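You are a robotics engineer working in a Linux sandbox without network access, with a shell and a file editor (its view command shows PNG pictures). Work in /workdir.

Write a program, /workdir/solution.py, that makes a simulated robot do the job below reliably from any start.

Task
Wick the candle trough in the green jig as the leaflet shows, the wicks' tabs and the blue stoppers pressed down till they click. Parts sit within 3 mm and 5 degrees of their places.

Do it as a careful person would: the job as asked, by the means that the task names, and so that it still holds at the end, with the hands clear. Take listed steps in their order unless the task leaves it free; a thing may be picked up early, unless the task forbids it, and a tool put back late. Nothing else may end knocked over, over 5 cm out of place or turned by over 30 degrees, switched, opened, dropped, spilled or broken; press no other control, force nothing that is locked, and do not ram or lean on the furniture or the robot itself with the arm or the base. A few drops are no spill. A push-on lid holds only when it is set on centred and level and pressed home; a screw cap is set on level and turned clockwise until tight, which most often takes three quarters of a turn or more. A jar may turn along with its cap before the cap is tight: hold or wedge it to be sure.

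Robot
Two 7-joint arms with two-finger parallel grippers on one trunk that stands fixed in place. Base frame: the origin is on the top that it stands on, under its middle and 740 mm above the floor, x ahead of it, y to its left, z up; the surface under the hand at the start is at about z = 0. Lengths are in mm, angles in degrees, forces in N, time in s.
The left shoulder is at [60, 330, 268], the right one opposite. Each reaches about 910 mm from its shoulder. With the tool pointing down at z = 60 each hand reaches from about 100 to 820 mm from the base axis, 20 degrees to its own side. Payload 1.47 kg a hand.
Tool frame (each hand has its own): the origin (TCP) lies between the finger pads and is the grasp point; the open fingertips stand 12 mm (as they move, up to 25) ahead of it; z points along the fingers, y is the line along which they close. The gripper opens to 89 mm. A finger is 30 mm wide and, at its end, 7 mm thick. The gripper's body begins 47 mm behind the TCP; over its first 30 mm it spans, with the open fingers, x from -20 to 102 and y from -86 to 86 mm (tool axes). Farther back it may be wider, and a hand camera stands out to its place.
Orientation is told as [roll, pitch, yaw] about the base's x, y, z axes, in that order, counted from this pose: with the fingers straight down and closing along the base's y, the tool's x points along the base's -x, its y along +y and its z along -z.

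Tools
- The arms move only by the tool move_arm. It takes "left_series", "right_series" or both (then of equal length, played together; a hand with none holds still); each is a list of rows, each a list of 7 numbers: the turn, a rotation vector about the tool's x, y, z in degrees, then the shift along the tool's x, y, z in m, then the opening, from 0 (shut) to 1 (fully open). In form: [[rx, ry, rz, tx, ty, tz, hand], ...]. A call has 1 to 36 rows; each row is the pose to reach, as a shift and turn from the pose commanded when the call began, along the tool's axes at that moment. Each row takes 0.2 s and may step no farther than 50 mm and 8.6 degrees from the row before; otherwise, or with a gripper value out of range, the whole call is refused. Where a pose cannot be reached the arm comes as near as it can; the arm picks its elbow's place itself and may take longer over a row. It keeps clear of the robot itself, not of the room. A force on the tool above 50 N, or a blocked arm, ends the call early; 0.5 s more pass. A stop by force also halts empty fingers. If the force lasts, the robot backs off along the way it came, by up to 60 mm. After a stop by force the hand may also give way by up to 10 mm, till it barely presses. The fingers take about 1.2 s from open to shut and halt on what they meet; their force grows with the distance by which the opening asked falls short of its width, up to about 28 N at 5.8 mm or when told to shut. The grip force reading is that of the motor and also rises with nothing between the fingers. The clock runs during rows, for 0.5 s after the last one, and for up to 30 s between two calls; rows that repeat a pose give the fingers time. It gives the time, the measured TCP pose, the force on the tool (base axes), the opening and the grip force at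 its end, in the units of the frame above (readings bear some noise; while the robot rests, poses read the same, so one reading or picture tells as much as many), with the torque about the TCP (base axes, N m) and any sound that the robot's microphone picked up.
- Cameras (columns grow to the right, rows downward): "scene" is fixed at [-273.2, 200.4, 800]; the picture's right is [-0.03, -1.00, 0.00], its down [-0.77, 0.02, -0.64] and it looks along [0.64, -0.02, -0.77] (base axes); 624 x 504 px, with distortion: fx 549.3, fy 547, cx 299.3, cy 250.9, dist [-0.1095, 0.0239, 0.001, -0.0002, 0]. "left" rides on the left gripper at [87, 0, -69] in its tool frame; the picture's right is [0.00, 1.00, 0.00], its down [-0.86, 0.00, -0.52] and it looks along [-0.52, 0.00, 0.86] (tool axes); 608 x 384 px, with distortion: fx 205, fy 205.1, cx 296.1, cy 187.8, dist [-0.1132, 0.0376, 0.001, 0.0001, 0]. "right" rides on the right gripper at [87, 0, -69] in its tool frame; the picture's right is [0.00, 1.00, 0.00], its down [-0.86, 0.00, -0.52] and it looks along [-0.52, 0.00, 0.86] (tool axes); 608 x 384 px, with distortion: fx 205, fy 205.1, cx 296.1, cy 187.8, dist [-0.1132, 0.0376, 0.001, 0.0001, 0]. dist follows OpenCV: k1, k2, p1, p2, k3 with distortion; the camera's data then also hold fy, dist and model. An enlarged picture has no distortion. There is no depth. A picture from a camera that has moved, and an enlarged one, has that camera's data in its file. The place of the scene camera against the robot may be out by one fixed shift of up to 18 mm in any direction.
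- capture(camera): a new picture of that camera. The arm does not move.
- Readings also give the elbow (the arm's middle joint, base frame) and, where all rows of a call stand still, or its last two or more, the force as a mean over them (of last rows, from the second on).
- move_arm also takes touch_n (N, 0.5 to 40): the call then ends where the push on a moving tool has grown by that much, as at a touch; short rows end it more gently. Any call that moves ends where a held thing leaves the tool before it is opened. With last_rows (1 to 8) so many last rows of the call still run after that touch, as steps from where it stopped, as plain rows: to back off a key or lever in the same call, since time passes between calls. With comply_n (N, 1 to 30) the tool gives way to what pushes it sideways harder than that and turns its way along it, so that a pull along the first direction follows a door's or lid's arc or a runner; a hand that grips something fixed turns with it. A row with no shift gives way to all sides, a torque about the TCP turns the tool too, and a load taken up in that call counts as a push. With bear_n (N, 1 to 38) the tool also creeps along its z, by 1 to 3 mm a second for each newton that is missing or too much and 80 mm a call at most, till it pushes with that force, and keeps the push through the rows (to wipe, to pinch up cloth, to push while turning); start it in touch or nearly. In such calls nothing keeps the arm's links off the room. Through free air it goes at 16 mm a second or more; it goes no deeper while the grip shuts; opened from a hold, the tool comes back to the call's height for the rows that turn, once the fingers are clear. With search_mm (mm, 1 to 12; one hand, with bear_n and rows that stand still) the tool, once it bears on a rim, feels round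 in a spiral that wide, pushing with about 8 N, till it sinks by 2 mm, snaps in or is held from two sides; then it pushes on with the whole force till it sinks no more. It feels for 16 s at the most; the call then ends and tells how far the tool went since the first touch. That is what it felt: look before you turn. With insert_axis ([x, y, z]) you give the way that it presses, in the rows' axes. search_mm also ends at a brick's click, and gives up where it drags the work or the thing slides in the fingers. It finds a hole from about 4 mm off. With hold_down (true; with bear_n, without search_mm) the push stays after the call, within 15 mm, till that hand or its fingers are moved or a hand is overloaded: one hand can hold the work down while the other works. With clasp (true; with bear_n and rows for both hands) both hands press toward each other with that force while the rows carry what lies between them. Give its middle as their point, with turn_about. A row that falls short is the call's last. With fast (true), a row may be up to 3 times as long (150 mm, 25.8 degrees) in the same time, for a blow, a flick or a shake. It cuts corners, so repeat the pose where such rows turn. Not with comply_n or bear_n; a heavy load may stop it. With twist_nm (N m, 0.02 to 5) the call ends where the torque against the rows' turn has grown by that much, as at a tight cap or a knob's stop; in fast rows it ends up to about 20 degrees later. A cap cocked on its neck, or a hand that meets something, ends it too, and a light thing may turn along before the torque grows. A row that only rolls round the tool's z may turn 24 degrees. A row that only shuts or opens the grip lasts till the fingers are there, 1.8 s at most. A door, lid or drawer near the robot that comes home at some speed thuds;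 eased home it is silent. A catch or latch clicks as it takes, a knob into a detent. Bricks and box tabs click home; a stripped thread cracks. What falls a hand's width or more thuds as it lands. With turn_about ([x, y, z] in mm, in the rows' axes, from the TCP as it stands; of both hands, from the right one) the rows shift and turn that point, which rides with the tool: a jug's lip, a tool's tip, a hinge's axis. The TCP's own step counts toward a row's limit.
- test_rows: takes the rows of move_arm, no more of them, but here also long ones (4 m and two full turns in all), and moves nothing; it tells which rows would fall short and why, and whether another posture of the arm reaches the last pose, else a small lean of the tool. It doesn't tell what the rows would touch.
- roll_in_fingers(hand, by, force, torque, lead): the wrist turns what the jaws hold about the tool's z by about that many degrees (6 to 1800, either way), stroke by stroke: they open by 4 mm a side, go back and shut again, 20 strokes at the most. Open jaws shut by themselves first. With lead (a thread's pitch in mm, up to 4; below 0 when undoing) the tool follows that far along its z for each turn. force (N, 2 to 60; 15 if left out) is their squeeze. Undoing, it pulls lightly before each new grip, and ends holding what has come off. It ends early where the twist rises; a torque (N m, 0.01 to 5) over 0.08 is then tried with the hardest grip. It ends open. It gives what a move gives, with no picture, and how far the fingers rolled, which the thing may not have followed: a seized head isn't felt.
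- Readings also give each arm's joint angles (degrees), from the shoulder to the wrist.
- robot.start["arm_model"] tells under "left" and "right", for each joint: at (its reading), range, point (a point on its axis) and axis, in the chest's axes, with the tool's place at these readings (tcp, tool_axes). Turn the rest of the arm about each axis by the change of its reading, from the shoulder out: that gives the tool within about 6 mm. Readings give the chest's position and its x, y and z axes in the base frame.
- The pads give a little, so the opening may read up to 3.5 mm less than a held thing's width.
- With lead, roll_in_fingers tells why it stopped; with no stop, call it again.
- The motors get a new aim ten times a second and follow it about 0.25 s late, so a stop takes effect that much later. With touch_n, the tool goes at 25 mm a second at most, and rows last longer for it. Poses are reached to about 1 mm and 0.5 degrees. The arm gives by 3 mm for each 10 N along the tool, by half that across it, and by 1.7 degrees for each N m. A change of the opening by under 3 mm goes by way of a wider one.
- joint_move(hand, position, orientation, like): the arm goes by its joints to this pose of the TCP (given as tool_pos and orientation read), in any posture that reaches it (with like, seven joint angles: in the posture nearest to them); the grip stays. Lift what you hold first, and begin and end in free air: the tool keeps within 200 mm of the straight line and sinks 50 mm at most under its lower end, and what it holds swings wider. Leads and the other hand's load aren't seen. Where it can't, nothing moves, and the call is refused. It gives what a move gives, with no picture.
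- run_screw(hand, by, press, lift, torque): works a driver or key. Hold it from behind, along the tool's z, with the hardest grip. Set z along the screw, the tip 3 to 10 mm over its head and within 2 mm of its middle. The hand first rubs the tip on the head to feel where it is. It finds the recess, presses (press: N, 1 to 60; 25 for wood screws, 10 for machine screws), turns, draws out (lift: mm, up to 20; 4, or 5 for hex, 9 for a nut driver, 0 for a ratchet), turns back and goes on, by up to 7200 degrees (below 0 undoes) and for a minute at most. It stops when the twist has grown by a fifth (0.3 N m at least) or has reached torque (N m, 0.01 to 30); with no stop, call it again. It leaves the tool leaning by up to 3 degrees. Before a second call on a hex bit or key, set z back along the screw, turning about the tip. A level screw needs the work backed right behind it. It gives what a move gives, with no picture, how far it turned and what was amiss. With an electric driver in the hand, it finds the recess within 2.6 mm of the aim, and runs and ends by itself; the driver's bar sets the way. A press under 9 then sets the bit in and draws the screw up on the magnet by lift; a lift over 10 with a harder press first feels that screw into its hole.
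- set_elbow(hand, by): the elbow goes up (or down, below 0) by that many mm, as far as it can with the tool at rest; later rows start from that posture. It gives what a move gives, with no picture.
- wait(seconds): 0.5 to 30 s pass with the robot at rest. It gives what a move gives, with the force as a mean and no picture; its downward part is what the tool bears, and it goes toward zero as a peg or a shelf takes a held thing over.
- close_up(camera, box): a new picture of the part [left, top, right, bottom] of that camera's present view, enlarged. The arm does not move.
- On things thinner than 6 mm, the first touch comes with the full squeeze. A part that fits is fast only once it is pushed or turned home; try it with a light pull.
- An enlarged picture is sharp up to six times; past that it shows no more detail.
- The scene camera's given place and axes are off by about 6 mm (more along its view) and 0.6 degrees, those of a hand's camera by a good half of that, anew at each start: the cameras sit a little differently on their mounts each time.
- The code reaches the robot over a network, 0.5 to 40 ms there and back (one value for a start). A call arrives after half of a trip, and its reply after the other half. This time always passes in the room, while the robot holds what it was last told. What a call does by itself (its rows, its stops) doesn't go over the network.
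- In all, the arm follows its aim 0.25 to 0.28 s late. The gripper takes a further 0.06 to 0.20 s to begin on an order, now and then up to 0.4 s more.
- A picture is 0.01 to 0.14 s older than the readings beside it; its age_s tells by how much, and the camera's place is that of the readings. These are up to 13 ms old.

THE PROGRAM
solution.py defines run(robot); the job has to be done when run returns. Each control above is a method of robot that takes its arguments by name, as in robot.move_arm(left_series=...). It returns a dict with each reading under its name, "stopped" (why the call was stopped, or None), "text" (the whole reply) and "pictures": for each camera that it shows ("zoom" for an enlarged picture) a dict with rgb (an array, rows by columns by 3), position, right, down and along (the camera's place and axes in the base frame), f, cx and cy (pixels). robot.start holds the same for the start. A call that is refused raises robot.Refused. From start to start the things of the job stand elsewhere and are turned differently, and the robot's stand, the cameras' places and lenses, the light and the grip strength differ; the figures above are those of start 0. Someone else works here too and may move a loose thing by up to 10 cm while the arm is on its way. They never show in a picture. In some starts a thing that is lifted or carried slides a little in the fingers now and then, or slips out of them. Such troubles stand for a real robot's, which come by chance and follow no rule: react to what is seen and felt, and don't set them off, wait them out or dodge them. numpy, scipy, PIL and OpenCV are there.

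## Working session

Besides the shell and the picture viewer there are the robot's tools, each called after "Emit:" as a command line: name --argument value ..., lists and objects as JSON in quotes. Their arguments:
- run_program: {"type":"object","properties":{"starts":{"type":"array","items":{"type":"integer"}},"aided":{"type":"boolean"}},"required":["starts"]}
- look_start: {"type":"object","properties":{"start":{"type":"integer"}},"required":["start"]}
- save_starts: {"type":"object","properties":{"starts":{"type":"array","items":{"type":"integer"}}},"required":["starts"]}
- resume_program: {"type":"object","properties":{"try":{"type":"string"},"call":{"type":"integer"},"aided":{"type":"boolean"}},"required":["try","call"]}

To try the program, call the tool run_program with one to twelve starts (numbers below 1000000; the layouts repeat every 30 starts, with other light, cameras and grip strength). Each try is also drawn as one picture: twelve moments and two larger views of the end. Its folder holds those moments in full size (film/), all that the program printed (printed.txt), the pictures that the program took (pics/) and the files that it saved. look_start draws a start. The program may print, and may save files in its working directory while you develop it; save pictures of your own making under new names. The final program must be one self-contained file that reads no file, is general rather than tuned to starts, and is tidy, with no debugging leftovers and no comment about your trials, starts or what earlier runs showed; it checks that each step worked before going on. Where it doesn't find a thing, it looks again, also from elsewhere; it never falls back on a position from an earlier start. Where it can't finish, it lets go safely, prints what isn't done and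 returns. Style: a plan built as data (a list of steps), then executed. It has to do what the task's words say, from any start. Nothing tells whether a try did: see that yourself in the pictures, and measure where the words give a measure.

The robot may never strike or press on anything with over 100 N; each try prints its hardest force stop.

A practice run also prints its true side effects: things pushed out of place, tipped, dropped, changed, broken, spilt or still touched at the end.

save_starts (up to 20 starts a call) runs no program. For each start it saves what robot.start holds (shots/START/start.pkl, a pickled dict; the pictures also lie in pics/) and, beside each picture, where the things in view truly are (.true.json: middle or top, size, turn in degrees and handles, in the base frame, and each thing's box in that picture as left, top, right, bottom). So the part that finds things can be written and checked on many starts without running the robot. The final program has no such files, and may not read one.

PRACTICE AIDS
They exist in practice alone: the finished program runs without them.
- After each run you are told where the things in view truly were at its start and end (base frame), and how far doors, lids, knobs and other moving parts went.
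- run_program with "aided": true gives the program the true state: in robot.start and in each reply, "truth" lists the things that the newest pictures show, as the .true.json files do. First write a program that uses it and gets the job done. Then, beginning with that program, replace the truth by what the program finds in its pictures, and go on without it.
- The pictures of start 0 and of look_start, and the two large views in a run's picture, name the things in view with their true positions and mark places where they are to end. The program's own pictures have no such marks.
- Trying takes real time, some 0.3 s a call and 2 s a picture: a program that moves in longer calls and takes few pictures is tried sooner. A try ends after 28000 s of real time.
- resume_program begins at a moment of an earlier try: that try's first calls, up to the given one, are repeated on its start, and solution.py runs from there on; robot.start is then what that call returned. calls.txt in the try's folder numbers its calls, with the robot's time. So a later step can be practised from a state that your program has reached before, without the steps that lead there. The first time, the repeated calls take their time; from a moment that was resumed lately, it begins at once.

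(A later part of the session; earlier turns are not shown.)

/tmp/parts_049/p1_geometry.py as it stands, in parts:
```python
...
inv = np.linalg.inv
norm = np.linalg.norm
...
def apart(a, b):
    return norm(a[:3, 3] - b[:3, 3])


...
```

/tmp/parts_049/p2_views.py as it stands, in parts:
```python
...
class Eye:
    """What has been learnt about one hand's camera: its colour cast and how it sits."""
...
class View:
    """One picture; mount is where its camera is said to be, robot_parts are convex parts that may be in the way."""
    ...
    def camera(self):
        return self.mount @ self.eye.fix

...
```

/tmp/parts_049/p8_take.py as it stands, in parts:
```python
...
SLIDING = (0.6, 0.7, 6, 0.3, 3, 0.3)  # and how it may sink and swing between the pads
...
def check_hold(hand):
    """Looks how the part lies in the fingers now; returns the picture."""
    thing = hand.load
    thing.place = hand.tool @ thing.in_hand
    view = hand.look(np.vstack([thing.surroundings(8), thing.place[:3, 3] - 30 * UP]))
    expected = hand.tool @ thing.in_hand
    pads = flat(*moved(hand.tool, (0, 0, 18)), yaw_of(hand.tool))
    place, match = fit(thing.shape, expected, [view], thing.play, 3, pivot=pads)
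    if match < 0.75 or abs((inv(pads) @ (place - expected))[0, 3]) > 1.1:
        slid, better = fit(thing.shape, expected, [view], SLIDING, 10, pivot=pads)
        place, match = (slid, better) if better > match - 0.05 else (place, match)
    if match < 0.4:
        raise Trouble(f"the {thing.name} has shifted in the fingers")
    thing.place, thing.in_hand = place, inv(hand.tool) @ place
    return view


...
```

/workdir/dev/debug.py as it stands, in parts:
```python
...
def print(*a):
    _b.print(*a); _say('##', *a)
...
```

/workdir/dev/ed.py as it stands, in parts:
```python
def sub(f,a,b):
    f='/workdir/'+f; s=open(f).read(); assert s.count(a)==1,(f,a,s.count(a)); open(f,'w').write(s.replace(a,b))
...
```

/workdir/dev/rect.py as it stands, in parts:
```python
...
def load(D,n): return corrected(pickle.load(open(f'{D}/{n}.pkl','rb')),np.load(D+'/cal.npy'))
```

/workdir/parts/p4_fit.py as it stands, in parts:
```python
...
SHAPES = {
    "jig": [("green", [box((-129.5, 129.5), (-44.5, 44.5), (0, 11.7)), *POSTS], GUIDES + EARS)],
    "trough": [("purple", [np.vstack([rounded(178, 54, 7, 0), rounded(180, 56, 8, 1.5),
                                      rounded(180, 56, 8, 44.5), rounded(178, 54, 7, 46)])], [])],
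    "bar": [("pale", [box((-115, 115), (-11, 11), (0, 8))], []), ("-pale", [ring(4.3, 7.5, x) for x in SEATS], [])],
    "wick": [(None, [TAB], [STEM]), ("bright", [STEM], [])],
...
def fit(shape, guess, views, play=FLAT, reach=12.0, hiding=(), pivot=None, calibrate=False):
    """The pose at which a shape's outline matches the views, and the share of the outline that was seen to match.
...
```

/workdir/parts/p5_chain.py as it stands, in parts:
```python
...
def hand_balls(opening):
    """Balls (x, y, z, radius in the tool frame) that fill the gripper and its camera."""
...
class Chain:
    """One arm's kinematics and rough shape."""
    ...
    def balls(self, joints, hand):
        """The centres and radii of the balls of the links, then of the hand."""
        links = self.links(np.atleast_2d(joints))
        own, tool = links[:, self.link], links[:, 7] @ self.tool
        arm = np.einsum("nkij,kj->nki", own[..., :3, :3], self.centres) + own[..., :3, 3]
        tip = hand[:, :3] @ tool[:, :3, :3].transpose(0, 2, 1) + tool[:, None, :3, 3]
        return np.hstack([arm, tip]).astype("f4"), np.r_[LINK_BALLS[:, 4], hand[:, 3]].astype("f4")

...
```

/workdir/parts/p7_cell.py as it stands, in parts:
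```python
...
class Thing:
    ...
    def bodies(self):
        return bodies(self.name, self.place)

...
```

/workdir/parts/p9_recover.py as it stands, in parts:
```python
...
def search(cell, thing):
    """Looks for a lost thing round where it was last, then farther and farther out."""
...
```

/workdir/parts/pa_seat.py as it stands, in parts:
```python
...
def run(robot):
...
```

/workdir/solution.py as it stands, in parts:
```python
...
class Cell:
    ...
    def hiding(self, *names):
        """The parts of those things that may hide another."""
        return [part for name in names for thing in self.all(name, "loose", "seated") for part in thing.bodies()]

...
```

```bash
cd /workdir && cat dev/lib.py | head -50; grep -n "fit0.* stopper" runs/054_start307/log.txt | head -40; ls runs/054_start307/s*.pkl
```

```text
import sys,time,pickle,glob,os
exec(''.join(open(f).read() for f in sorted(glob.glob('/workdir/parts/p[1-5]*.py'))))
np.set_printoptions(suppress=True,precision=2,linewidth=170)
def load(f,eye,opening=89):
    p=pickle.load(open(f,'rb')); T=np.eye(4); T[:3,3],T[:3,:3]=p['tool']; return View(p,eye,T,opening)
def draw(view,shape,place,hiding=(),k=1.5):
    im=cv2.resize(np.clip(view.rgb,0,255).astype('u1')[:,:,::-1],None,fx=k,fy=k,interpolation=cv2.INTER_CUBIC)
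    pts,nrm,found,st=find_edges(view,place,shape,view.cover([*fingers(view),*hiding]),0.6,False)
    if len(pts):
        px=view.project(moved(place,pts))[0]; e=abs(((px-found)*nrm).sum(1))
        for a,s,x in zip(px,st,e): cv2.circle(im,tuple((((a+.5)*k-.5)*16).astype(int)),14,(0,255,0) if s>.2 and x<1.5 else (0,0,255),-1,16,4)
    return im
def tile(ims,cols,name='a'):
    h=max(i.shape[0] for i in ims); w=max(i.shape[1] for i in ims)
    ims=[np.pad(i,((0,h-i.shape[0]),(0,w-i.shape[1]),(0,0))) for i in ims]; ims+=[ims[0]*0]*(-len(ims)%cols)
    cv2.imwrite('/workdir/v/%s.png'%name,np.vstack([np.hstack(ims[i:i+cols]) for i in range(0,len(ims),cols)]))
def show(T): return '%s yaw %.2f lean %.2f'%(T[:3,3],yaw_of(T),lean_of(T))
166: 407   fit028 stopper q1.00 [ 0.88 -0.31  0.  ] y-46.0 l0.0 d [ 0.88 -0.31  0.  ] 
168: 412   fit029 stopper q1.00 [0.34 0.03 0.  ] y-46.0 l0.0 d [0.34 0.03 0.  ] 
170: 416   fit030 stopper q0.83 [ 0.17 -0.13  0.  ] y-46.0 l0.0 d [ 0.17 -0.13  0.  ] 
180: 450   fit031 stopper q0.96 [-1.17 -0.17 -9.4 ] y179.9 l0.1 d [-0.35 -0.15  0.  ] 
221: 508   fit033 stopper q1.00 [ 0.42 -0.2   0.  ] y44.0 l0.0 d [ 0.42 -0.2   0.  ] 
223: 512   fit034 stopper q1.00 [-0.17  0.28  0.  ] y44.0 l0.0 d [-0.17  0.28  0.  ] 
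225: 515   fit035 stopper q0.75 [0.41 0.12 0.  ] y44.0 l0.0 d [0.41 0.12 0.  ] 
231: 529   fit036 stopper q0.96 [-0.35 -0.21 -9.5 ] y179.9 l0.1 d [-0.27 -0.17  0.  ] 
256: 560   fit038 stopper q1.00 [ 0.43 -0.88  0.  ] y74.0 l0.0 d [ 0.43 -0.88  0.  ] 
258: 564   fit039 stopper q0.99 [-0.14  0.52  0.  ] y74.0 l0.0 d [-0.14  0.52  0.  ] 
260: 567   fit040 stopper q0.69 [0.18 0.02 0.  ] y74.0 l0.0 d [0.18 0.02 0.  ] 
266: 579   fit041 stopper q0.37 [  4.46  -0.21 -12.61] y179.9 l0.1 d [-0.55 -0.21  0.01] 
267: 580   fit042 stopper q0.39 [  5.27  -0.2  -12.11] y179.9 l1.5 d [ 0.26 -0.2   0.51] 
286: 607   fit043 stopper q1.00 [ 0.28 -0.4   0.  ] y-76.0 l0.0 d [ 0.28 -0.4   0.  ] 
288: 611   fit044 stopper q0.91 [0.46 0.02 0.  ] y-76.0 l0.0 d [0.46 0.02 0.  ] 
290: 614   fit045 stopper q0.81 [-0.1   0.24  0.  ] y-76.0 l0.0 d [-0.1   0.24  0.  ] 
295: 622   fit046 stopper q0.96 [ -6.58  -0.41 -15.19] y-179.9 l0.3 d [ 0.05 -0.43  0.  ] 
342: 666   fit050 stopper q0.86 [224.83 100.91  66.12] y-104.8 l0.0 d [0.21 0.05 0.12] 
343: 666   fit051 stopper q0.88 [186.21  62.17  66.26] y-14.8 l0.2 d [ 0.62 -0.21  0.26] 
344: 666   fit052 stopper q0.87 [147.55  22.93  65.87] y-14.8 l0.2 d [ 0.57  0.42 -0.13] 
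runs/054_start307/s010.pkl
runs/054_start307/s068.pkl
runs/054_start307/s097.pkl
runs/054_start307/s124.pkl
runs/054_start307/s157.pkl
runs/054_start307/s221.pkl
runs/054_start307/s278.pkl
runs/054_start307/s320.pkl
runs/054_start307/s350.pkl
```

```bash
cd /workdir && cat > dev/t_shadow.py <<'EOF'
import sys, glob, pickle, re
exec(''.join(open(f).read() for f in sorted(glob.glob('/workdir/parts/p[1-5]*.py'))))
np.set_printoptions(suppress=True,precision=2,linewidth=170)
def view(run,n,fix):
    pic,cast,_,parts=pickle.load(open(f'{run}/v{n:03d}.pkl','rb'))
    e=Eye(); e.cast=cast; e.fix=fix
    return View(dict(pic,rgb=cv2.imdecode(pic['rgb'],1)),e,pic['mount'],parts)
def one(run):
    out=[]
    call=0
    snaps=sorted(int(s[-7:-4]) for s in glob.glob(run+'/s[0-9][0-9][0-9].pkl'))
    for line in open(run+'/log.txt'):
        m=re.match(r'\s*\d+ (\d+) (move|joint)',line)
        if m: call=int(m[1])
        m=re.search(r'fit(\d+) stopper q([\d.]+)',line)
        if not m: continue
        f=pickle.load(open(f'{run}/f{int(m[1]):03d}.pkl','rb'))
        if tuple(f['play']) not in ((2, 0.7, 0.15, 0.2, 0.3, 0.2),(1, 0.7, 1, 0.5, 2, 0.5)): continue
        s=pickle.load(open(f'{run}/s{max(k for k in snaps if k<=call):03d}.pkl','rb'))
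        v=view(run,f['views'][0],f['fix'][0])
        parts=[p for t in s['things'] if t['name']=='stopper' and t['state']=='seated' for p in bodies('stopper',t['place'])]
        sh=[(p+3*v.camera[:3,3])/4 for p in parts]
        a,qa=fit(SHAPES['stopper'],f['guess'],[v],f['play'],3,pivot=f['pivot'])
        b,qb=fit(SHAPES['stopper'],f['guess'],[v],f['play'],3,sh,pivot=f['pivot'])
        if qa<.8 or qb<.8 or apart(a,b)>.15: out.append('%s f%s %.2f -> %.2f  d %s'%(run[-12:],m[1],qa,qb,(inv(f['pivot'])@(b-a))[:3,3]))
        else: out.append(None)
    return out
from multiprocessing import Pool
runs=[r for a in sys.argv[1:] for r in sorted(glob.glob('/workdir/runs/'+a+'*')) if glob.glob(r+'/log.txt')]
with Pool(4) as p: res=[x for o in p.map(one,runs) for x in o]
print(len(res)); print('\n'.join(x for x in res if x))
EOF
time python dev/t_shadow.py 054 052 048 047 2>&1 | tail -60
```

```text
132
054_start277 f047 0.48 -> 1.00  d [0. 0. 0.]
054_start286 f035 0.67 -> 0.98  d [-0. -0. -0.]
054_start307 f041 0.37 -> 1.00  d [ 0.01 -0.02 -0.  ]
054_start316 f035 0.68 -> 0.97  d [-0.01  0.01  0.  ]
054_start337 f063 0.49 -> 0.94  d [0.01 0.01 0.  ]
052_start277 f043 0.48 -> 0.90  d [-0. -0.  0.]
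052_start286 f075 0.67 -> 0.95  d [0. 0. 0.]
052_start307 f041 0.41 -> 0.98  d [ 0.   -0.01 -0.  ]
052_start316 f037 0.66 -> 0.98  d [-0.01  0.01  0.  ]
052_start337 f043 0.60 -> 0.98  d [0.02 0.01 0.  ]
052_start346 f035 0.67 -> 1.00  d [-0.01  0.    0.  ]
052_start367 f041 0.48 -> 0.94  d [-0.02 -0.   -0.  ]
052_start376 f035 0.62 -> 0.95  d [-0.  0.  0.]
048_start132 f063 0.67 -> 0.67  d [0. 0. 0.]
048_start136 f035 0.69 -> 0.91  d [ 0. -0. -0.]
048_start166 f036 0.68 -> 0.98  d [-0.   -0.01  0.  ]
/047_start16 f036 0.68 -> 0.95  d [-0.01  0.01  0.  ]
/047_start60 f092 0.50 -> 0.50  d [0. 0. 0.]
/047_start60 f123 0.61 -> 0.61  d [0. 0. 0.]
/047_start60 f129 0.63 -> 0.63  d [0. 0. 0.]
/047_start61 f038 0.77 -> 0.77  d [0. 0. 0.]
/047_start62 f042 0.55 -> 0.55  d [0. 0. 0.]
/047_start62 f048 0.70 -> 0.70  d [0. 0. 0.]
/047_start71 f048 0.59 -> 0.59  d [0. 0. 0.]
/047_start76 f041 0.63 -> 0.92  d [-0.01 -0.    0.  ]
real	0m31.580s
user	0m57.540s
sys	0m2.595s
```

```bash
cd /workdir && python - <<'EOF'
exec(open('/workdir/dev/ed.py').read())
sub('parts/p8_take.py', '''    place, match = fit(thing.shape, expected, [view], thing.play, 3, pivot=pads)
    if match < 0.75 or abs((inv(pads) @ (place - expected))[0, 3]) > 1.1:
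        slid, better = fit(thing.shape, expected, [view], SLIDING, 10, pivot=pads)
''', '''    # Its outline doesn't show against a fellow, so those count as if they stood in front of it.
    fellows = [(part + 3 * view.camera[:3, 3]) / 4 for part in hand.cell.hiding(thing.name)]
    place, match = fit(thing.shape, expected, [view], thing.play, 3, fellows, pads)
    if match < 0.75 or abs((inv(pads) @ (place - expected))[0, 3]) > 1.1:
        slid, better = fit(thing.shape, expected, [view], SLIDING, 10, fellows, pads)
''')
EOF
./build.sh final; awk 'length>120' parts/*.py; python -m pyflakes solution.py 2>&1 | head; sed -n '/^def check_hold/,/^def let_go/p' solution.py
```

```text
1755 solution.py
python3.13: No module named pyflakes
def check_hold(hand):
    """Looks how the part lies in the fingers now; returns the picture."""
    thing = hand.load
    thing.place = hand.tool @ thing.in_hand
    view = hand.look(np.vstack([thing.surroundings(8), thing.place[:3, 3] - 30 * UP]))
    expected = hand.tool @ thing.in_hand
    pads = flat(*moved(hand.tool, (0, 0, 18)), yaw_of(hand.tool))
    # Its outline doesn't show against a fellow, so those count as if they stood in front of it.
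    fellows = [(part + 3 * view.camera[:3, 3]) / 4 for part in hand.cell.hiding(thing.name)]
    place, match = fit(thing.shape, expected, [view], thing.play, 3, fellows, pads)
    if match < 0.75 or abs((inv(pads) @ (place - expected))[0, 3]) > 1.1:
        slid, better = fit(thing.shape, expected, [view], SLIDING, 10, fellows, pads)
        place, match = (slid, better) if better > match - 0.05 else (place, match)
    if match < 0.4:
        raise Trouble(f"the {thing.name} has shifted in the fingers")
    thing.place, thing.in_hand = place, inv(hand.tool) @ place
    return view


def let_go(hand, state):
```

Emit:
run_program --starts '[400,401,402,403,404,405,406,407,408,409,410,411]'

```text
start 400: the program ran to its end; ended at 549 s after 409 calls; force stops 0; side effects: none; picture: runs/055_start400/film.png
truly, at the start (base frame, mm): candle trough middle [577.0, 396.0, 23.0], turned -151.0 degrees; centring bar middle [381.0, 482.0, 16.0], turned -154.0 degrees; trough wick middle [244.0, -42.0, 51.0], turned -168.0 degrees; wick stopper middle [137.0, 224.0, 18.0], turned -135.0 degrees; trough wick middle [200.0, -52.0, 51.0], turned -168.0 degrees; wick stopper middle [104.0, 194.0, 18.0], turned -135.0 degrees; trough wick middle [156.0, -62.0, 51.0], turned -168.0 degrees; wick stopper middle [71.0, 163.0, 18.0], turned -135.0 degrees; leaflet middle [581.0, 103.0, 133.0], turned -139.0 degrees; bar rest middle [375.0, 494.0, 6.0], turned -154.0 degrees; wick holder middle [200.0, -52.0, 7.0], turned -168.0 degrees
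truly, at the end (base frame, mm): candle trough middle [327.0, 203.0, 35.0], turned -135.0 degrees; centring bar middle [327.0, 203.0, 62.0], turned -135.0 degrees; trough wick middle [288.0, 164.0, 62.0], turned -135.0 degrees; wick stopper middle [288.0, 164.0, 70.0], turned -108.0 degrees; trough wick middle [327.0, 203.0, 62.0], turned -135.0 degrees; wick stopper middle [327.0, 203.0, 70.0], turned 112.0 degrees; trough wick middle [366.0, 242.0, 62.0], turned -105.0 degrees; wick stopper middle [366.0, 242.0, 70.0], turned -169.0 degrees; leaflet middle [581.0, 103.0, 133.0], turned -139.0 degrees; stopper holder middle [104.0, 194.0, 7.0], turned -138.0 degrees; wick holder middle [200.0, -52.0, 7.0], turned -168.0 degrees; bar rest middle [375.0, 494.0, 6.0], turned -154.0 degrees
The trough is wicked.

start 401: the program ran to its end; ended at 499 s after 367 calls; force stops 0; side effects: none; picture: runs/055_start401/film.png
truly, at the start (base frame, mm): candle trough middle [537.0, 310.0, 23.0], turned -146.0 degrees; centring bar middle [353.0, 418.0, 16.0], turned -142.0 degrees; trough wick middle [237.0, -48.0, 51.0], turned -131.0 degrees; wick stopper middle [169.0, 131.0, 18.0], turned -99.0 degrees; trough wick middle [207.0, -81.0, 51.0], turned -131.0 degrees; wick stopper middle [160.0, 87.0, 18.0], turned -99.0 degrees; trough wick middle [177.0, -115.0, 51.0], turned -131.0 degrees; wick stopper middle [151.0, 43.0, 18.0], turned -99.0 degrees; leaflet middle [593.0, 56.0, 133.0], turned -137.0 degrees; bar rest middle [344.0, 428.0, 6.0], turned -142.0 degrees; wick holder middle [207.0, -81.0, 7.0], turned -131.0 degrees; stopper holder middle [160.0, 87.0, 7.0], turned -102.0 degrees
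truly, at the end (base frame, mm): candle trough middle [327.0, 203.0, 35.0], turned -135.0 degrees; centring bar middle [327.0, 203.0, 62.0], turned -135.0 degrees; trough wick middle [288.0, 164.0, 62.0], turned -106.0 degrees; wick stopper middle [288.0, 164.0, 70.0], turned -58.0 degrees; trough wick middle [327.0, 203.0, 62.0], turned -75.0 degrees; wick stopper middle [327.0, 203.0, 70.0], turned -67.0 degrees; trough wick middle [366.0, 242.0, 62.0], turned -75.0 degrees; wick stopper middle [366.0, 242.0, 70.0], turned -86.0 degrees; stopper holder middle [160.0, 88.0, 7.0], turned -101.0 degrees; bar rest middle [344.0, 428.0, 6.0], turned -142.0 degrees; leaflet middle [593.0, 56.0, 133.0], turned -137.0 degrees; wick holder middle [207.0, -81.0, 7.0], turned -132.0 degrees
The trough is wicked.

start 402: the program ran to its end; ended at 533 s after 396 calls; force stops 0; side effects: none; picture: runs/055_start402/film.png
truly, at the start (base frame, mm): candle trough middle [539.0, 353.0, 23.0], turned -132.0 degrees; centring bar middle [456.0, 510.0, 16.0], turned -143.0 degrees; trough wick middle [255.0, -95.0, 51.0], turned -164.0 degrees; wick stopper middle [68.0, 162.0, 18.0], turned -164.0 degrees; trough wick middle [212.0, -107.0, 51.0], turned -164.0 degrees; wick stopper middle [25.0, 151.0, 18.0], turned -164.0 degrees; trough wick middle [168.0, -120.0, 51.0], turned -164.0 degrees; wick stopper middle [-19.0, 140.0, 18.0], turned -164.0 degrees; leaflet middle [564.0, 102.0, 133.0], turned -128.0 degrees; wick holder middle [212.0, -107.0, 7.0], turned -164.0 degrees; bar rest middle [449.0, 520.0, 6.0], turned -143.0 degrees
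truly, at the end (base frame, mm): candle trough middle [328.0, 203.0, 35.0], turned -135.0 degrees; centring bar middle [328.0, 203.0, 62.0], turned -135.0 degrees; trough wick middle [289.0, 164.0, 62.0], turned -135.0 degrees; wick stopper middle [289.0, 164.0, 70.0], turned 155.0 degrees; trough wick middle [328.0, 203.0, 62.0], turned -135.0 degrees; wick stopper middle [328.0, 203.0, 70.0], turned -82.0 degrees; trough wick middle [367.0, 242.0, 62.0], turned -105.0 degrees; wick stopper middle [367.0, 242.0, 70.0], turned -84.0 degrees; leaflet middle [564.0, 102.0, 133.0], turned -128.0 degrees; stopper holder middle [25.0, 151.0, 7.0], turned -166.0 degrees; wick holder middle [211.0, -106.0, 7.0], turned -165.0 degrees; bar rest middle [449.0, 520.0, 6.0], turned -143.0 degrees
The trough is wicked.

start 403: the program ran to its end; ended at 465 s after 345 calls; force stops 0; side effects: none; picture: runs/055_start403/film.png
truly, at the start (base frame, mm): candle trough middle [111.0, 80.0, 23.0], turned -61.0 degrees; centring bar middle [10.0, -139.0, 16.0], turned -41.0 degrees; trough wick middle [518.0, -329.0, 51.0], turned -53.0 degrees; wick stopper middle [415.0, -383.0, 18.0], turned -53.0 degrees; trough wick middle [544.0, -365.0, 51.0], turned -53.0 degrees; wick stopper middle [440.0, -420.0, 18.0], turned -53.0 degrees; trough wick middle [571.0, -401.0, 51.0], turned -53.0 degrees; wick stopper middle [466.0, -457.0, 18.0], turned -53.0 degrees; leaflet middle [489.0, -36.0, 133.0], turned -32.0 degrees; stopper holder middle [440.0, -420.0, 7.0], turned -55.0 degrees; wick holder middle [544.0, -365.0, 7.0], turned -53.0 degrees
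truly, at the end (base frame, mm): candle trough middle [292.0, -167.0, 35.0], turned 135.0 degrees; centring bar middle [292.0, -167.0, 62.0], turned -45.0 degrees; trough wick middle [253.0, -128.0, 62.0], turned -15.0 degrees; wick stopper middle [253.0, -128.0, 70.0], turned 23.0 degrees; trough wick middle [292.0, -167.0, 62.0], turned -15.0 degrees; wick stopper middle [292.0, -167.0, 70.0], turned 13.0 degrees; trough wick middle [331.0, -206.0, 62.0], turned -15.0 degrees; wick stopper middle [331.0, -206.0, 70.0], turned 12.0 degrees; leaflet middle [489.0, -36.0, 133.0], turned -32.0 degrees; stopper holder middle [439.0, -420.0, 7.0], turned -55.0 degrees; bar rest middle [2.0, -149.0, 6.0], turned -41.0 degrees; wick holder middle [543.0, -365.0, 7.0], turned -53.0 degrees
The trough is wicked.

start 404: the program ran to its end; ended at 575 s after 435 calls; force stops 0; side effects: none; picture: runs/055_start404/film.png
truly, at the start (base frame, mm): candle trough middle [609.0, 293.0, 23.0], turned -84.0 degrees; centring bar middle [443.0, 513.0, 16.0], turned -139.0 degrees; trough wick middle [237.0, 38.0, 51.0], turned -148.0 degrees; wick stopper middle [127.0, 136.0, 18.0], turned -139.0 degrees; trough wick middle [199.0, 14.0, 51.0], turned -148.0 degrees; wick stopper middle [92.0, 107.0, 18.0], turned -139.0 degrees; trough wick middle [161.0, -10.0, 51.0], turned -148.0 degrees; wick stopper middle [57.0, 79.0, 18.0], turned -139.0 degrees; leaflet middle [426.0, -3.0, 133.0], turned -131.0 degrees; wick holder middle [199.0, 14.0, 7.0], turned -148.0 degrees; bar rest middle [434.0, 523.0, 6.0], turned -139.0 degrees
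truly, at the end (base frame, mm): candle trough middle [328.0, 203.0, 35.0], turned -135.0 degrees; centring bar middle [328.0, 203.0, 62.0], turned -135.0 degrees; trough wick middle [289.0, 164.0, 62.0], turned -135.0 degrees; wick stopper middle [289.0, 164.0, 70.0], turned -153.0 degrees; trough wick middle [328.0, 203.0, 62.0], turned -105.0 degrees; wick stopper middle [328.0, 203.0, 70.0], turned -145.0 degrees; trough wick middle [367.0, 242.0, 62.0], turned -105.0 degrees; wick stopper middle [367.0, 242.0, 70.0], turned 124.0 degrees; leaflet middle [426.0, -3.0, 133.0], turned -131.0 degrees; wick holder middle [198.0, 16.0, 7.0], turned -148.0 degrees; stopper holder middle [93.0, 107.0, 7.0], turned -141.0 degrees; bar rest middle [434.0, 523.0, 6.0], turned -139.0 degrees
The trough is wicked.

start 405: the program ran to its end; ended at 498 s after 363 calls; force stops 0; side effects: none; picture: runs/055_start405/film.png
truly, at the start (base frame, mm): candle trough middle [539.0, 342.0, 23.0], turned -128.0 degrees; centring bar middle [464.0, 491.0, 16.0], turned -120.0 degrees; trough wick middle [341.0, 36.0, 51.0], turned -142.0 degrees; wick stopper middle [186.0, 199.0, 18.0], turned -143.0 degrees; trough wick middle [306.0, 9.0, 51.0], turned -142.0 degrees; wick stopper middle [148.0, 173.0, 18.0], turned -143.0 degrees; trough wick middle [270.0, -19.0, 51.0], turned -142.0 degrees; wick stopper middle [111.0, 148.0, 18.0], turned -143.0 degrees; leaflet middle [551.0, -20.0, 133.0], turned -129.0 degrees; wick holder middle [306.0, 9.0, 7.0], turned -142.0 degrees; bar rest middle [452.0, 498.0, 6.0], turned -120.0 degrees; stopper holder middle [148.0, 173.0, 7.0], turned -145.0 degrees
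truly, at the end (base frame, mm): candle trough middle [328.0, 203.0, 35.0], turned -135.0 degrees; centring bar middle [328.0, 203.0, 62.0], turned -135.0 degrees; trough wick middle [289.0, 164.0, 62.0], turned -135.0 degrees; wick stopper middle [289.0, 164.0, 70.0], turned -134.0 degrees; trough wick middle [328.0, 203.0, 62.0], turned -105.0 degrees; wick stopper middle [328.0, 203.0, 70.0], turned -142.0 degrees; trough wick middle [367.0, 242.0, 62.0], turned -105.0 degrees; wick stopper middle [367.0, 242.0, 70.0], turned -86.0 degrees; wick holder middle [306.0, 9.0, 7.0], turned -142.0 degrees; stopper holder middle [148.0, 174.0, 7.0], turned -146.0 degrees; leaflet middle [551.0, -20.0, 133.0], turned -129.0 degrees; bar rest middle [452.0, 498.0, 6.0], turned -120.0 degrees
The trough is wicked.

start 406: the program ran to its end; ended at 451 s after 330 calls; force stops 0; side effects: none; picture: runs/055_start406/film.png
truly, at the start (base frame, mm): candle trough middle [460.0, 275.0, 23.0], turned -140.0 degrees; centring bar middle [389.0, 429.0, 16.0], turned -140.0 degrees; trough wick middle [136.0, -97.0, 51.0], turned -143.0 degrees; wick stopper middle [-5.0, 112.0, 18.0], turned -136.0 degrees; trough wick middle [100.0, -124.0, 51.0], turned -143.0 degrees; wick stopper middle [-38.0, 82.0, 18.0], turned -136.0 degrees; trough wick middle [64.0, -151.0, 51.0], turned -143.0 degrees; wick stopper middle [-72.0, 52.0, 18.0], turned -136.0 degrees; leaflet middle [469.0, -37.0, 133.0], turned -146.0 degrees; bar rest middle [381.0, 439.0, 6.0], turned -140.0 degrees; wick holder middle [100.0, -124.0, 7.0], turned -143.0 degrees
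truly, at the end (base frame, mm): candle trough middle [257.0, 132.0, 35.0], turned -135.0 degrees; centring bar middle [256.0, 132.0, 62.0], turned -135.0 degrees; trough wick middle [218.0, 93.0, 62.0], turned -135.0 degrees; wick stopper middle [218.0, 93.0, 70.0], turned -69.0 degrees; trough wick middle [257.0, 132.0, 62.0], turned -105.0 degrees; wick stopper middle [256.0, 132.0, 70.0], turned -20.0 degrees; trough wick middle [296.0, 171.0, 62.0], turned -75.0 degrees; wick stopper middle [295.0, 171.0, 70.0], turned -15.0 degrees; leaflet middle [469.0, -37.0, 133.0], turned -146.0 degrees; stopper holder middle [-38.0, 82.0, 7.0], turned -138.0 degrees; wick holder middle [100.0, -123.0, 7.0], turned -143.0 degrees; bar rest middle [381.0, 439.0, 6.0], turned -140.0 degrees
The trough is wicked.

start 407: the program ran to its end; ended at 469 s after 348 calls; force stops 0; side effects: none; picture: runs/055_start407/film.png
truly, at the start (base frame, mm): candle trough middle [339.0, 321.0, 23.0], turned -79.0 degrees; centring bar middle [185.0, 419.0, 16.0], turned -93.0 degrees; trough wick middle [214.0, -141.0, 51.0], turned -55.0 degrees; wick stopper middle [37.0, -110.0, 18.0], turned -72.0 degrees; trough wick middle [240.0, -178.0, 51.0], turned -55.0 degrees; wick stopper middle [49.0, -153.0, 18.0], turned -72.0 degrees; trough wick middle [266.0, -214.0, 51.0], turned -55.0 degrees; wick stopper middle [62.0, -197.0, 18.0], turned -72.0 degrees; leaflet middle [516.0, 49.0, 133.0], turned -86.0 degrees; wick holder middle [240.0, -178.0, 7.0], turned -55.0 degrees
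truly, at the end (base frame, mm): candle trough middle [188.0, 74.0, 35.0], turned -90.0 degrees; centring bar middle [187.0, 75.0, 62.0], turned 90.0 degrees; trough wick middle [188.0, 19.0, 62.0], turned -60.0 degrees; wick stopper middle [187.0, 20.0, 70.0], turned -39.0 degrees; trough wick middle [188.0, 74.0, 62.0], turned -60.0 degrees; wick stopper middle [187.0, 75.0, 70.0], turned -6.0 degrees; trough wick middle [187.0, 129.0, 62.0], turned -30.0 degrees; wick stopper middle [187.0, 130.0, 70.0], turned -87.0 degrees; leaflet middle [516.0, 49.0, 133.0], turned -86.0 degrees; wick holder middle [239.0, -177.0, 7.0], turned -55.0 degrees; stopper holder middle [49.0, -153.0, 7.0], turned -74.0 degrees; bar rest middle [172.0, 420.0, 6.0], turned -93.0 degrees
The trough is wicked.

start 408: the program ran to its end; ended at 503 s after 357 calls; force stops 0; side effects: none; picture: runs/055_start408/film.png
truly, at the start (base frame, mm): candle trough middle [256.0, 507.0, 23.0], turned -77.0 degrees; centring bar middle [83.0, 509.0, 16.0], turned -63.0 degrees; trough wick middle [214.0, -97.0, 51.0], turned -84.0 degrees; wick stopper middle [114.0, 38.0, 18.0], turned -88.0 degrees; trough wick middle [219.0, -141.0, 51.0], turned -84.0 degrees; wick stopper middle [114.0, -7.0, 18.0], turned -88.0 degrees; trough wick middle [223.0, -186.0, 51.0], turned -84.0 degrees; wick stopper middle [113.0, -52.0, 18.0], turned -88.0 degrees; leaflet middle [466.0, 100.0, 133.0], turned -73.0 degrees; wick holder middle [219.0, -141.0, 7.0], turned -84.0 degrees; stopper holder middle [114.0, -7.0, 7.0], turned -91.0 degrees
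truly, at the end (base frame, mm): candle trough middle [188.0, 176.0, 35.0], turned 90.0 degrees; centring bar middle [188.0, 176.0, 62.0], turned 90.0 degrees; trough wick middle [189.0, 121.0, 62.0], turned -90.0 degrees; wick stopper middle [188.0, 121.0, 70.0], turned -85.0 degrees; trough wick middle [188.0, 176.0, 62.0], turned -60.0 degrees; wick stopper middle [188.0, 176.0, 70.0], turned -113.0 degrees; trough wick middle [188.0, 231.0, 62.0], turned -179.0 degrees; wick stopper middle [188.0, 231.0, 70.0], turned -110.0 degrees; stopper holder middle [113.0, -7.0, 7.0], turned -90.0 degrees; leaflet middle [466.0, 100.0, 133.0], turned -73.0 degrees; wick holder middle [218.0, -140.0, 7.0], turned -84.0 degrees; bar rest middle [71.0, 503.0, 6.0], turned -63.0 degrees
The trough is wicked.

start 409: the program ran to its end; ended at 487 s after 365 calls; force stops 0; side effects: none; picture: runs/055_start409/film.png
truly, at the start (base frame, mm): candle trough middle [552.0, 368.0, 23.0], turned -121.0 degrees; centring bar middle [447.0, 527.0, 16.0], turned -117.0 degrees; trough wick middle [249.0, 24.0, 51.0], turned -147.0 degrees; wick stopper middle [105.0, 145.0, 18.0], turned -115.0 degrees; trough wick middle [211.0, -1.0, 51.0], turned -147.0 degrees; wick stopper middle [84.0, 105.0, 18.0], turned -115.0 degrees; trough wick middle [173.0, -26.0, 51.0], turned -147.0 degrees; wick stopper middle [63.0, 65.0, 18.0], turned -115.0 degrees; leaflet middle [532.0, 36.0, 133.0], turned -121.0 degrees; bar rest middle [435.0, 533.0, 6.0], turned -117.0 degrees; wick holder middle [211.0, -1.0, 7.0], turned -147.0 degrees
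truly, at the end (base frame, mm): candle trough middle [327.0, 203.0, 35.0], turned -135.0 degrees; centring bar middle [327.0, 203.0, 62.0], turned -135.0 degrees; trough wick middle [288.0, 164.0, 62.0], turned -135.0 degrees; wick stopper middle [288.0, 164.0, 70.0], turned -67.0 degrees; trough wick middle [327.0, 203.0, 62.0], turned -105.0 degrees; wick stopper middle [327.0, 203.0, 70.0], turned -46.0 degrees; trough wick middle [366.0, 242.0, 62.0], turned -105.0 degrees; wick stopper middle [366.0, 242.0, 70.0], turned -60.0 degrees; leaflet middle [532.0, 36.0, 133.0], turned -121.0 degrees; wick holder middle [211.0, 0.0, 7.0], turned -147.0 degrees; stopper holder middle [84.0, 106.0, 7.0], turned -117.0 degrees; bar rest middle [435.0, 533.0, 6.0], turned -117.0 degrees
The trough is wicked.

start 410: the program ran to its end; ended at 498 s after 377 calls; force stops 0; side effects: none; picture: runs/055_start410/film.png
truly, at the start (base frame, mm): candle trough middle [555.0, 376.0, 23.0], turned -123.0 degrees; centring bar middle [468.0, 482.0, 16.0], turned -167.0 degrees; trough wick middle [223.0, 44.0, 51.0], turned -124.0 degrees; wick stopper middle [156.0, 151.0, 18.0], turned -137.0 degrees; trough wick middle [198.0, 7.0, 51.0], turned -124.0 degrees; wick stopper middle [123.0, 121.0, 18.0], turned -137.0 degrees; trough wick middle [173.0, -31.0, 51.0], turned -124.0 degrees; wick stopper middle [89.0, 92.0, 18.0], turned -137.0 degrees; leaflet middle [454.0, -29.0, 133.0], turned -131.0 degrees; bar rest middle [465.0, 494.0, 6.0], turned -167.0 degrees; wick holder middle [198.0, 7.0, 7.0], turned -124.0 degrees
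truly, at the end (base frame, mm): candle trough middle [328.0, 203.0, 35.0], turned -135.0 degrees; centring bar middle [328.0, 203.0, 62.0], turned -135.0 degrees; trough wick middle [289.0, 165.0, 62.0], turned -105.0 degrees; wick stopper middle [289.0, 164.0, 70.0], turned -91.0 degrees; trough wick middle [328.0, 203.0, 62.0], turned -75.0 degrees; wick stopper middle [328.0, 203.0, 70.0], turned -90.0 degrees; trough wick middle [367.0, 242.0, 62.0], turned -75.0 degrees; wick stopper middle [367.0, 242.0, 70.0], turned -67.0 degrees; leaflet middle [454.0, -29.0, 133.0], turned -131.0 degrees; stopper holder middle [122.0, 122.0, 7.0], turned -139.0 degrees; wick holder middle [197.0, 8.0, 7.0], turned -124.0 degrees; bar rest middle [465.0, 494.0, 6.0], turned -167.0 degrees
The trough is wicked.

start 411: the program ran to its end; ended at 557 s after 411 calls; force stops 0; side effects: none; picture: runs/055_start411/film.png
truly, at the start (base frame, mm): candle trough middle [617.0, 379.0, 23.0], turned -124.0 degrees; centring bar middle [369.0, 479.0, 16.0], turned -106.0 degrees; trough wick middle [322.0, 16.0, 51.0], turned -130.0 degrees; wick stopper middle [126.0, 193.0, 18.0], turned -103.0 degrees; trough wick middle [293.0, -19.0, 51.0], turned -130.0 degrees; wick stopper middle [115.0, 150.0, 18.0], turned -103.0 degrees; trough wick middle [264.0, -53.0, 51.0], turned -130.0 degrees; wick stopper middle [103.0, 106.0, 18.0], turned -103.0 degrees; leaflet middle [481.0, -82.0, 133.0], turned -131.0 degrees; wick holder middle [293.0, -19.0, 7.0], turned -130.0 degrees; bar rest middle [356.0, 482.0, 6.0], turned -106.0 degrees; stopper holder middle [115.0, 150.0, 7.0], turned -105.0 degrees
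truly, at the end (base frame, mm): candle trough middle [327.0, 203.0, 35.0], turned -135.0 degrees; centring bar middle [327.0, 203.0, 62.0], turned -135.0 degrees; trough wick middle [288.0, 164.0, 62.0], turned -105.0 degrees; wick stopper middle [288.0, 164.0, 70.0], turned -130.0 degrees; trough wick middle [327.0, 203.0, 62.0], turned -135.0 degrees; wick stopper middle [327.0, 203.0, 70.0], turned -150.0 degrees; trough wick middle [366.0, 242.0, 62.0], turned -115.0 degrees; wick stopper middle [366.0, 241.0, 70.0], turned -128.0 degrees; wick holder middle [293.0, -19.0, 7.0], turned -130.0 degrees; stopper holder middle [115.0, 149.0, 7.0], turned -105.0 degrees; leaflet middle [481.0, -82.0, 133.0], turned -131.0 degrees; bar rest middle [356.0, 482.0, 6.0], turned -106.0 degrees
the wick left the fingers; trying again
The trough is wicked.
```

```bash
cd /workdir && cp solution.py /tmp/final_055.py && rm -rf /tmp/parts_055 && cp -r parts /tmp/parts_055
```

```text
(no output)
```

View /workdir/runs/055_start411/film.png

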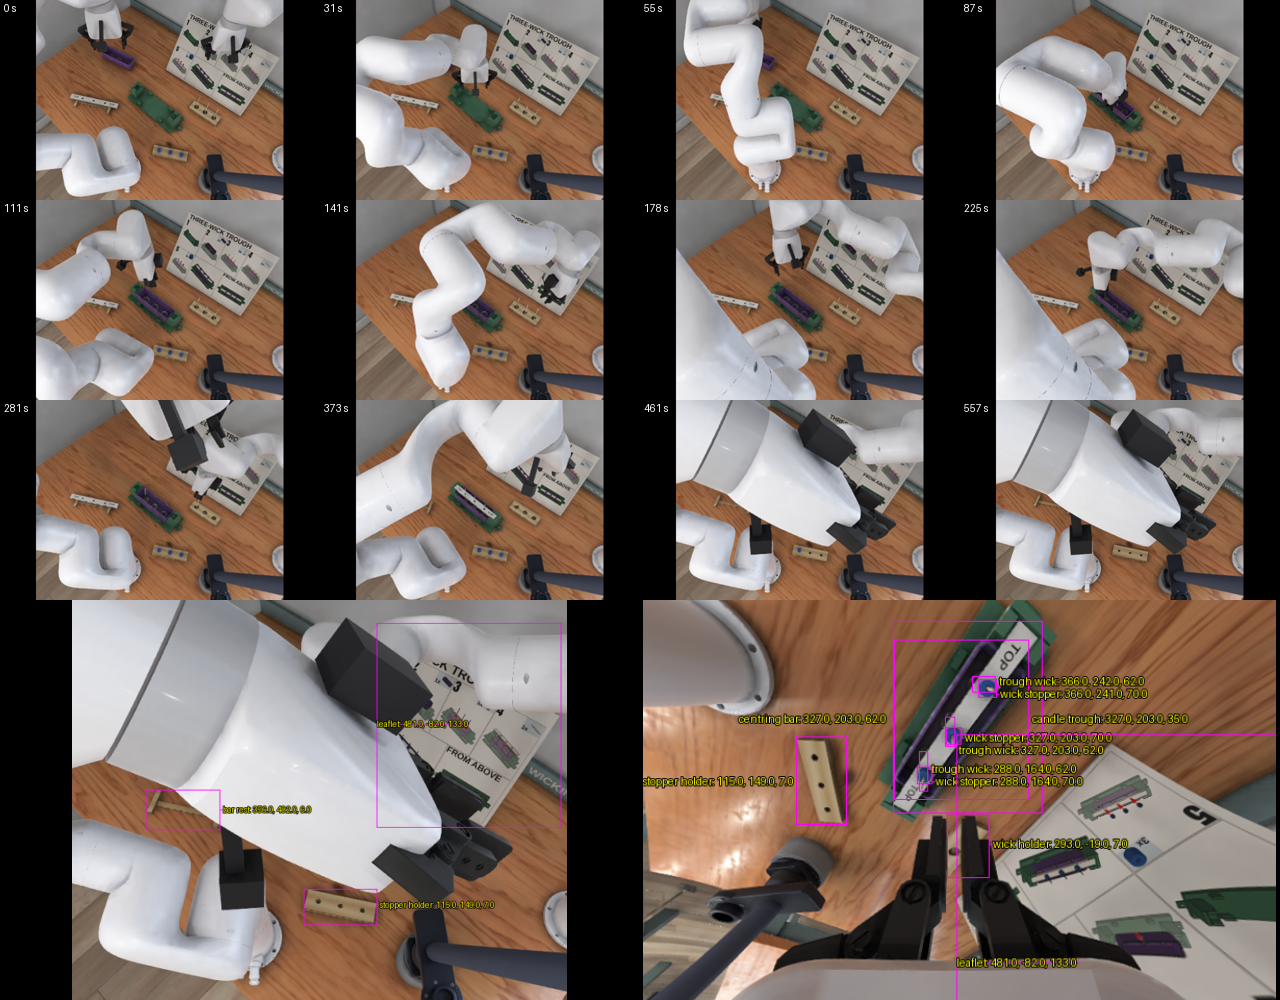

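```bash
cd /workdir && cat > dev/t_cam.py <<'EOF'
import sys, glob, pickle, re
exec(''.join(open(f).read() for f in sorted(glob.glob('/workdir/parts/p[1-5]*.py'))))
np.set_printoptions(suppress=True,precision=0,linewidth=170)
res=[]
for run in sorted(glob.glob('/workdir/runs/0[345]*')):
    s=sorted(glob.glob(run+'/s[0-9][0-9][0-9].pkl'))
    if not s or not glob.glob(run+'/log.txt'): continue
    try: start=pickle.load(open(s[0],'rb'))['start']; cam=np.array(start['pictures']['scene']['position'])
    except Exception as e: continue
    ch={k[0]:Chain(start,k) for k in ('left','right')}
    q={'l':[np.array(start['left_joint angles'])],'r':[np.array(start['right_joint angles'])]}
    for line in open(run+'/log.txt'):
        m=re.search(r'joint ([lr]) .* q \[([^\]]*)\]',line)
        if m: q[m[1]].append(np.array(m[2].split(),float))
    d=1e9
    for k in 'lr':
        if len(q[k])<2: continue
        Q=np.vstack([np.linspace(a,b,6) for a,b in zip(q[k],q[k][1:])])
        c,r=ch[k].balls(Q,hand_balls(89)); d=min(d,(norm(c-cam,axis=2)-r).min())
    res.append((d,run[-13:],cam))
res.sort(key=lambda r:r[0]); print(len(res))
for r in res[:10]: print('%.0f'%r[0],r[1],r[2])
print(np.array([r[2] for r in res]).min(0),np.array([r[2] for r in res]).max(0))
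EOF
python dev/t_cam.py
```

```text
194
-28 s/036_start77 [ -37. -391.  855.]
-11 /040_start227 [ -91. -357.  857.]
-8 s/038_start77 [ -37. -391.  855.]
-7 /042_start101 [ 77. 252. 966.]
-4 /048_start137 [-102. -388.  860.]
39 s/042_start64 [-133.  129.  803.]
39 s/054_start77 [ -37. -391.  855.]
48 s/054_start65 [-84. 114. 877.]
50 s/033_start34 [-128.  151.  828.]
52 /043_start105 [-75. 129. 841.]
[ -944. -1190.   339.] [ 975. 1094. 1311.]
```

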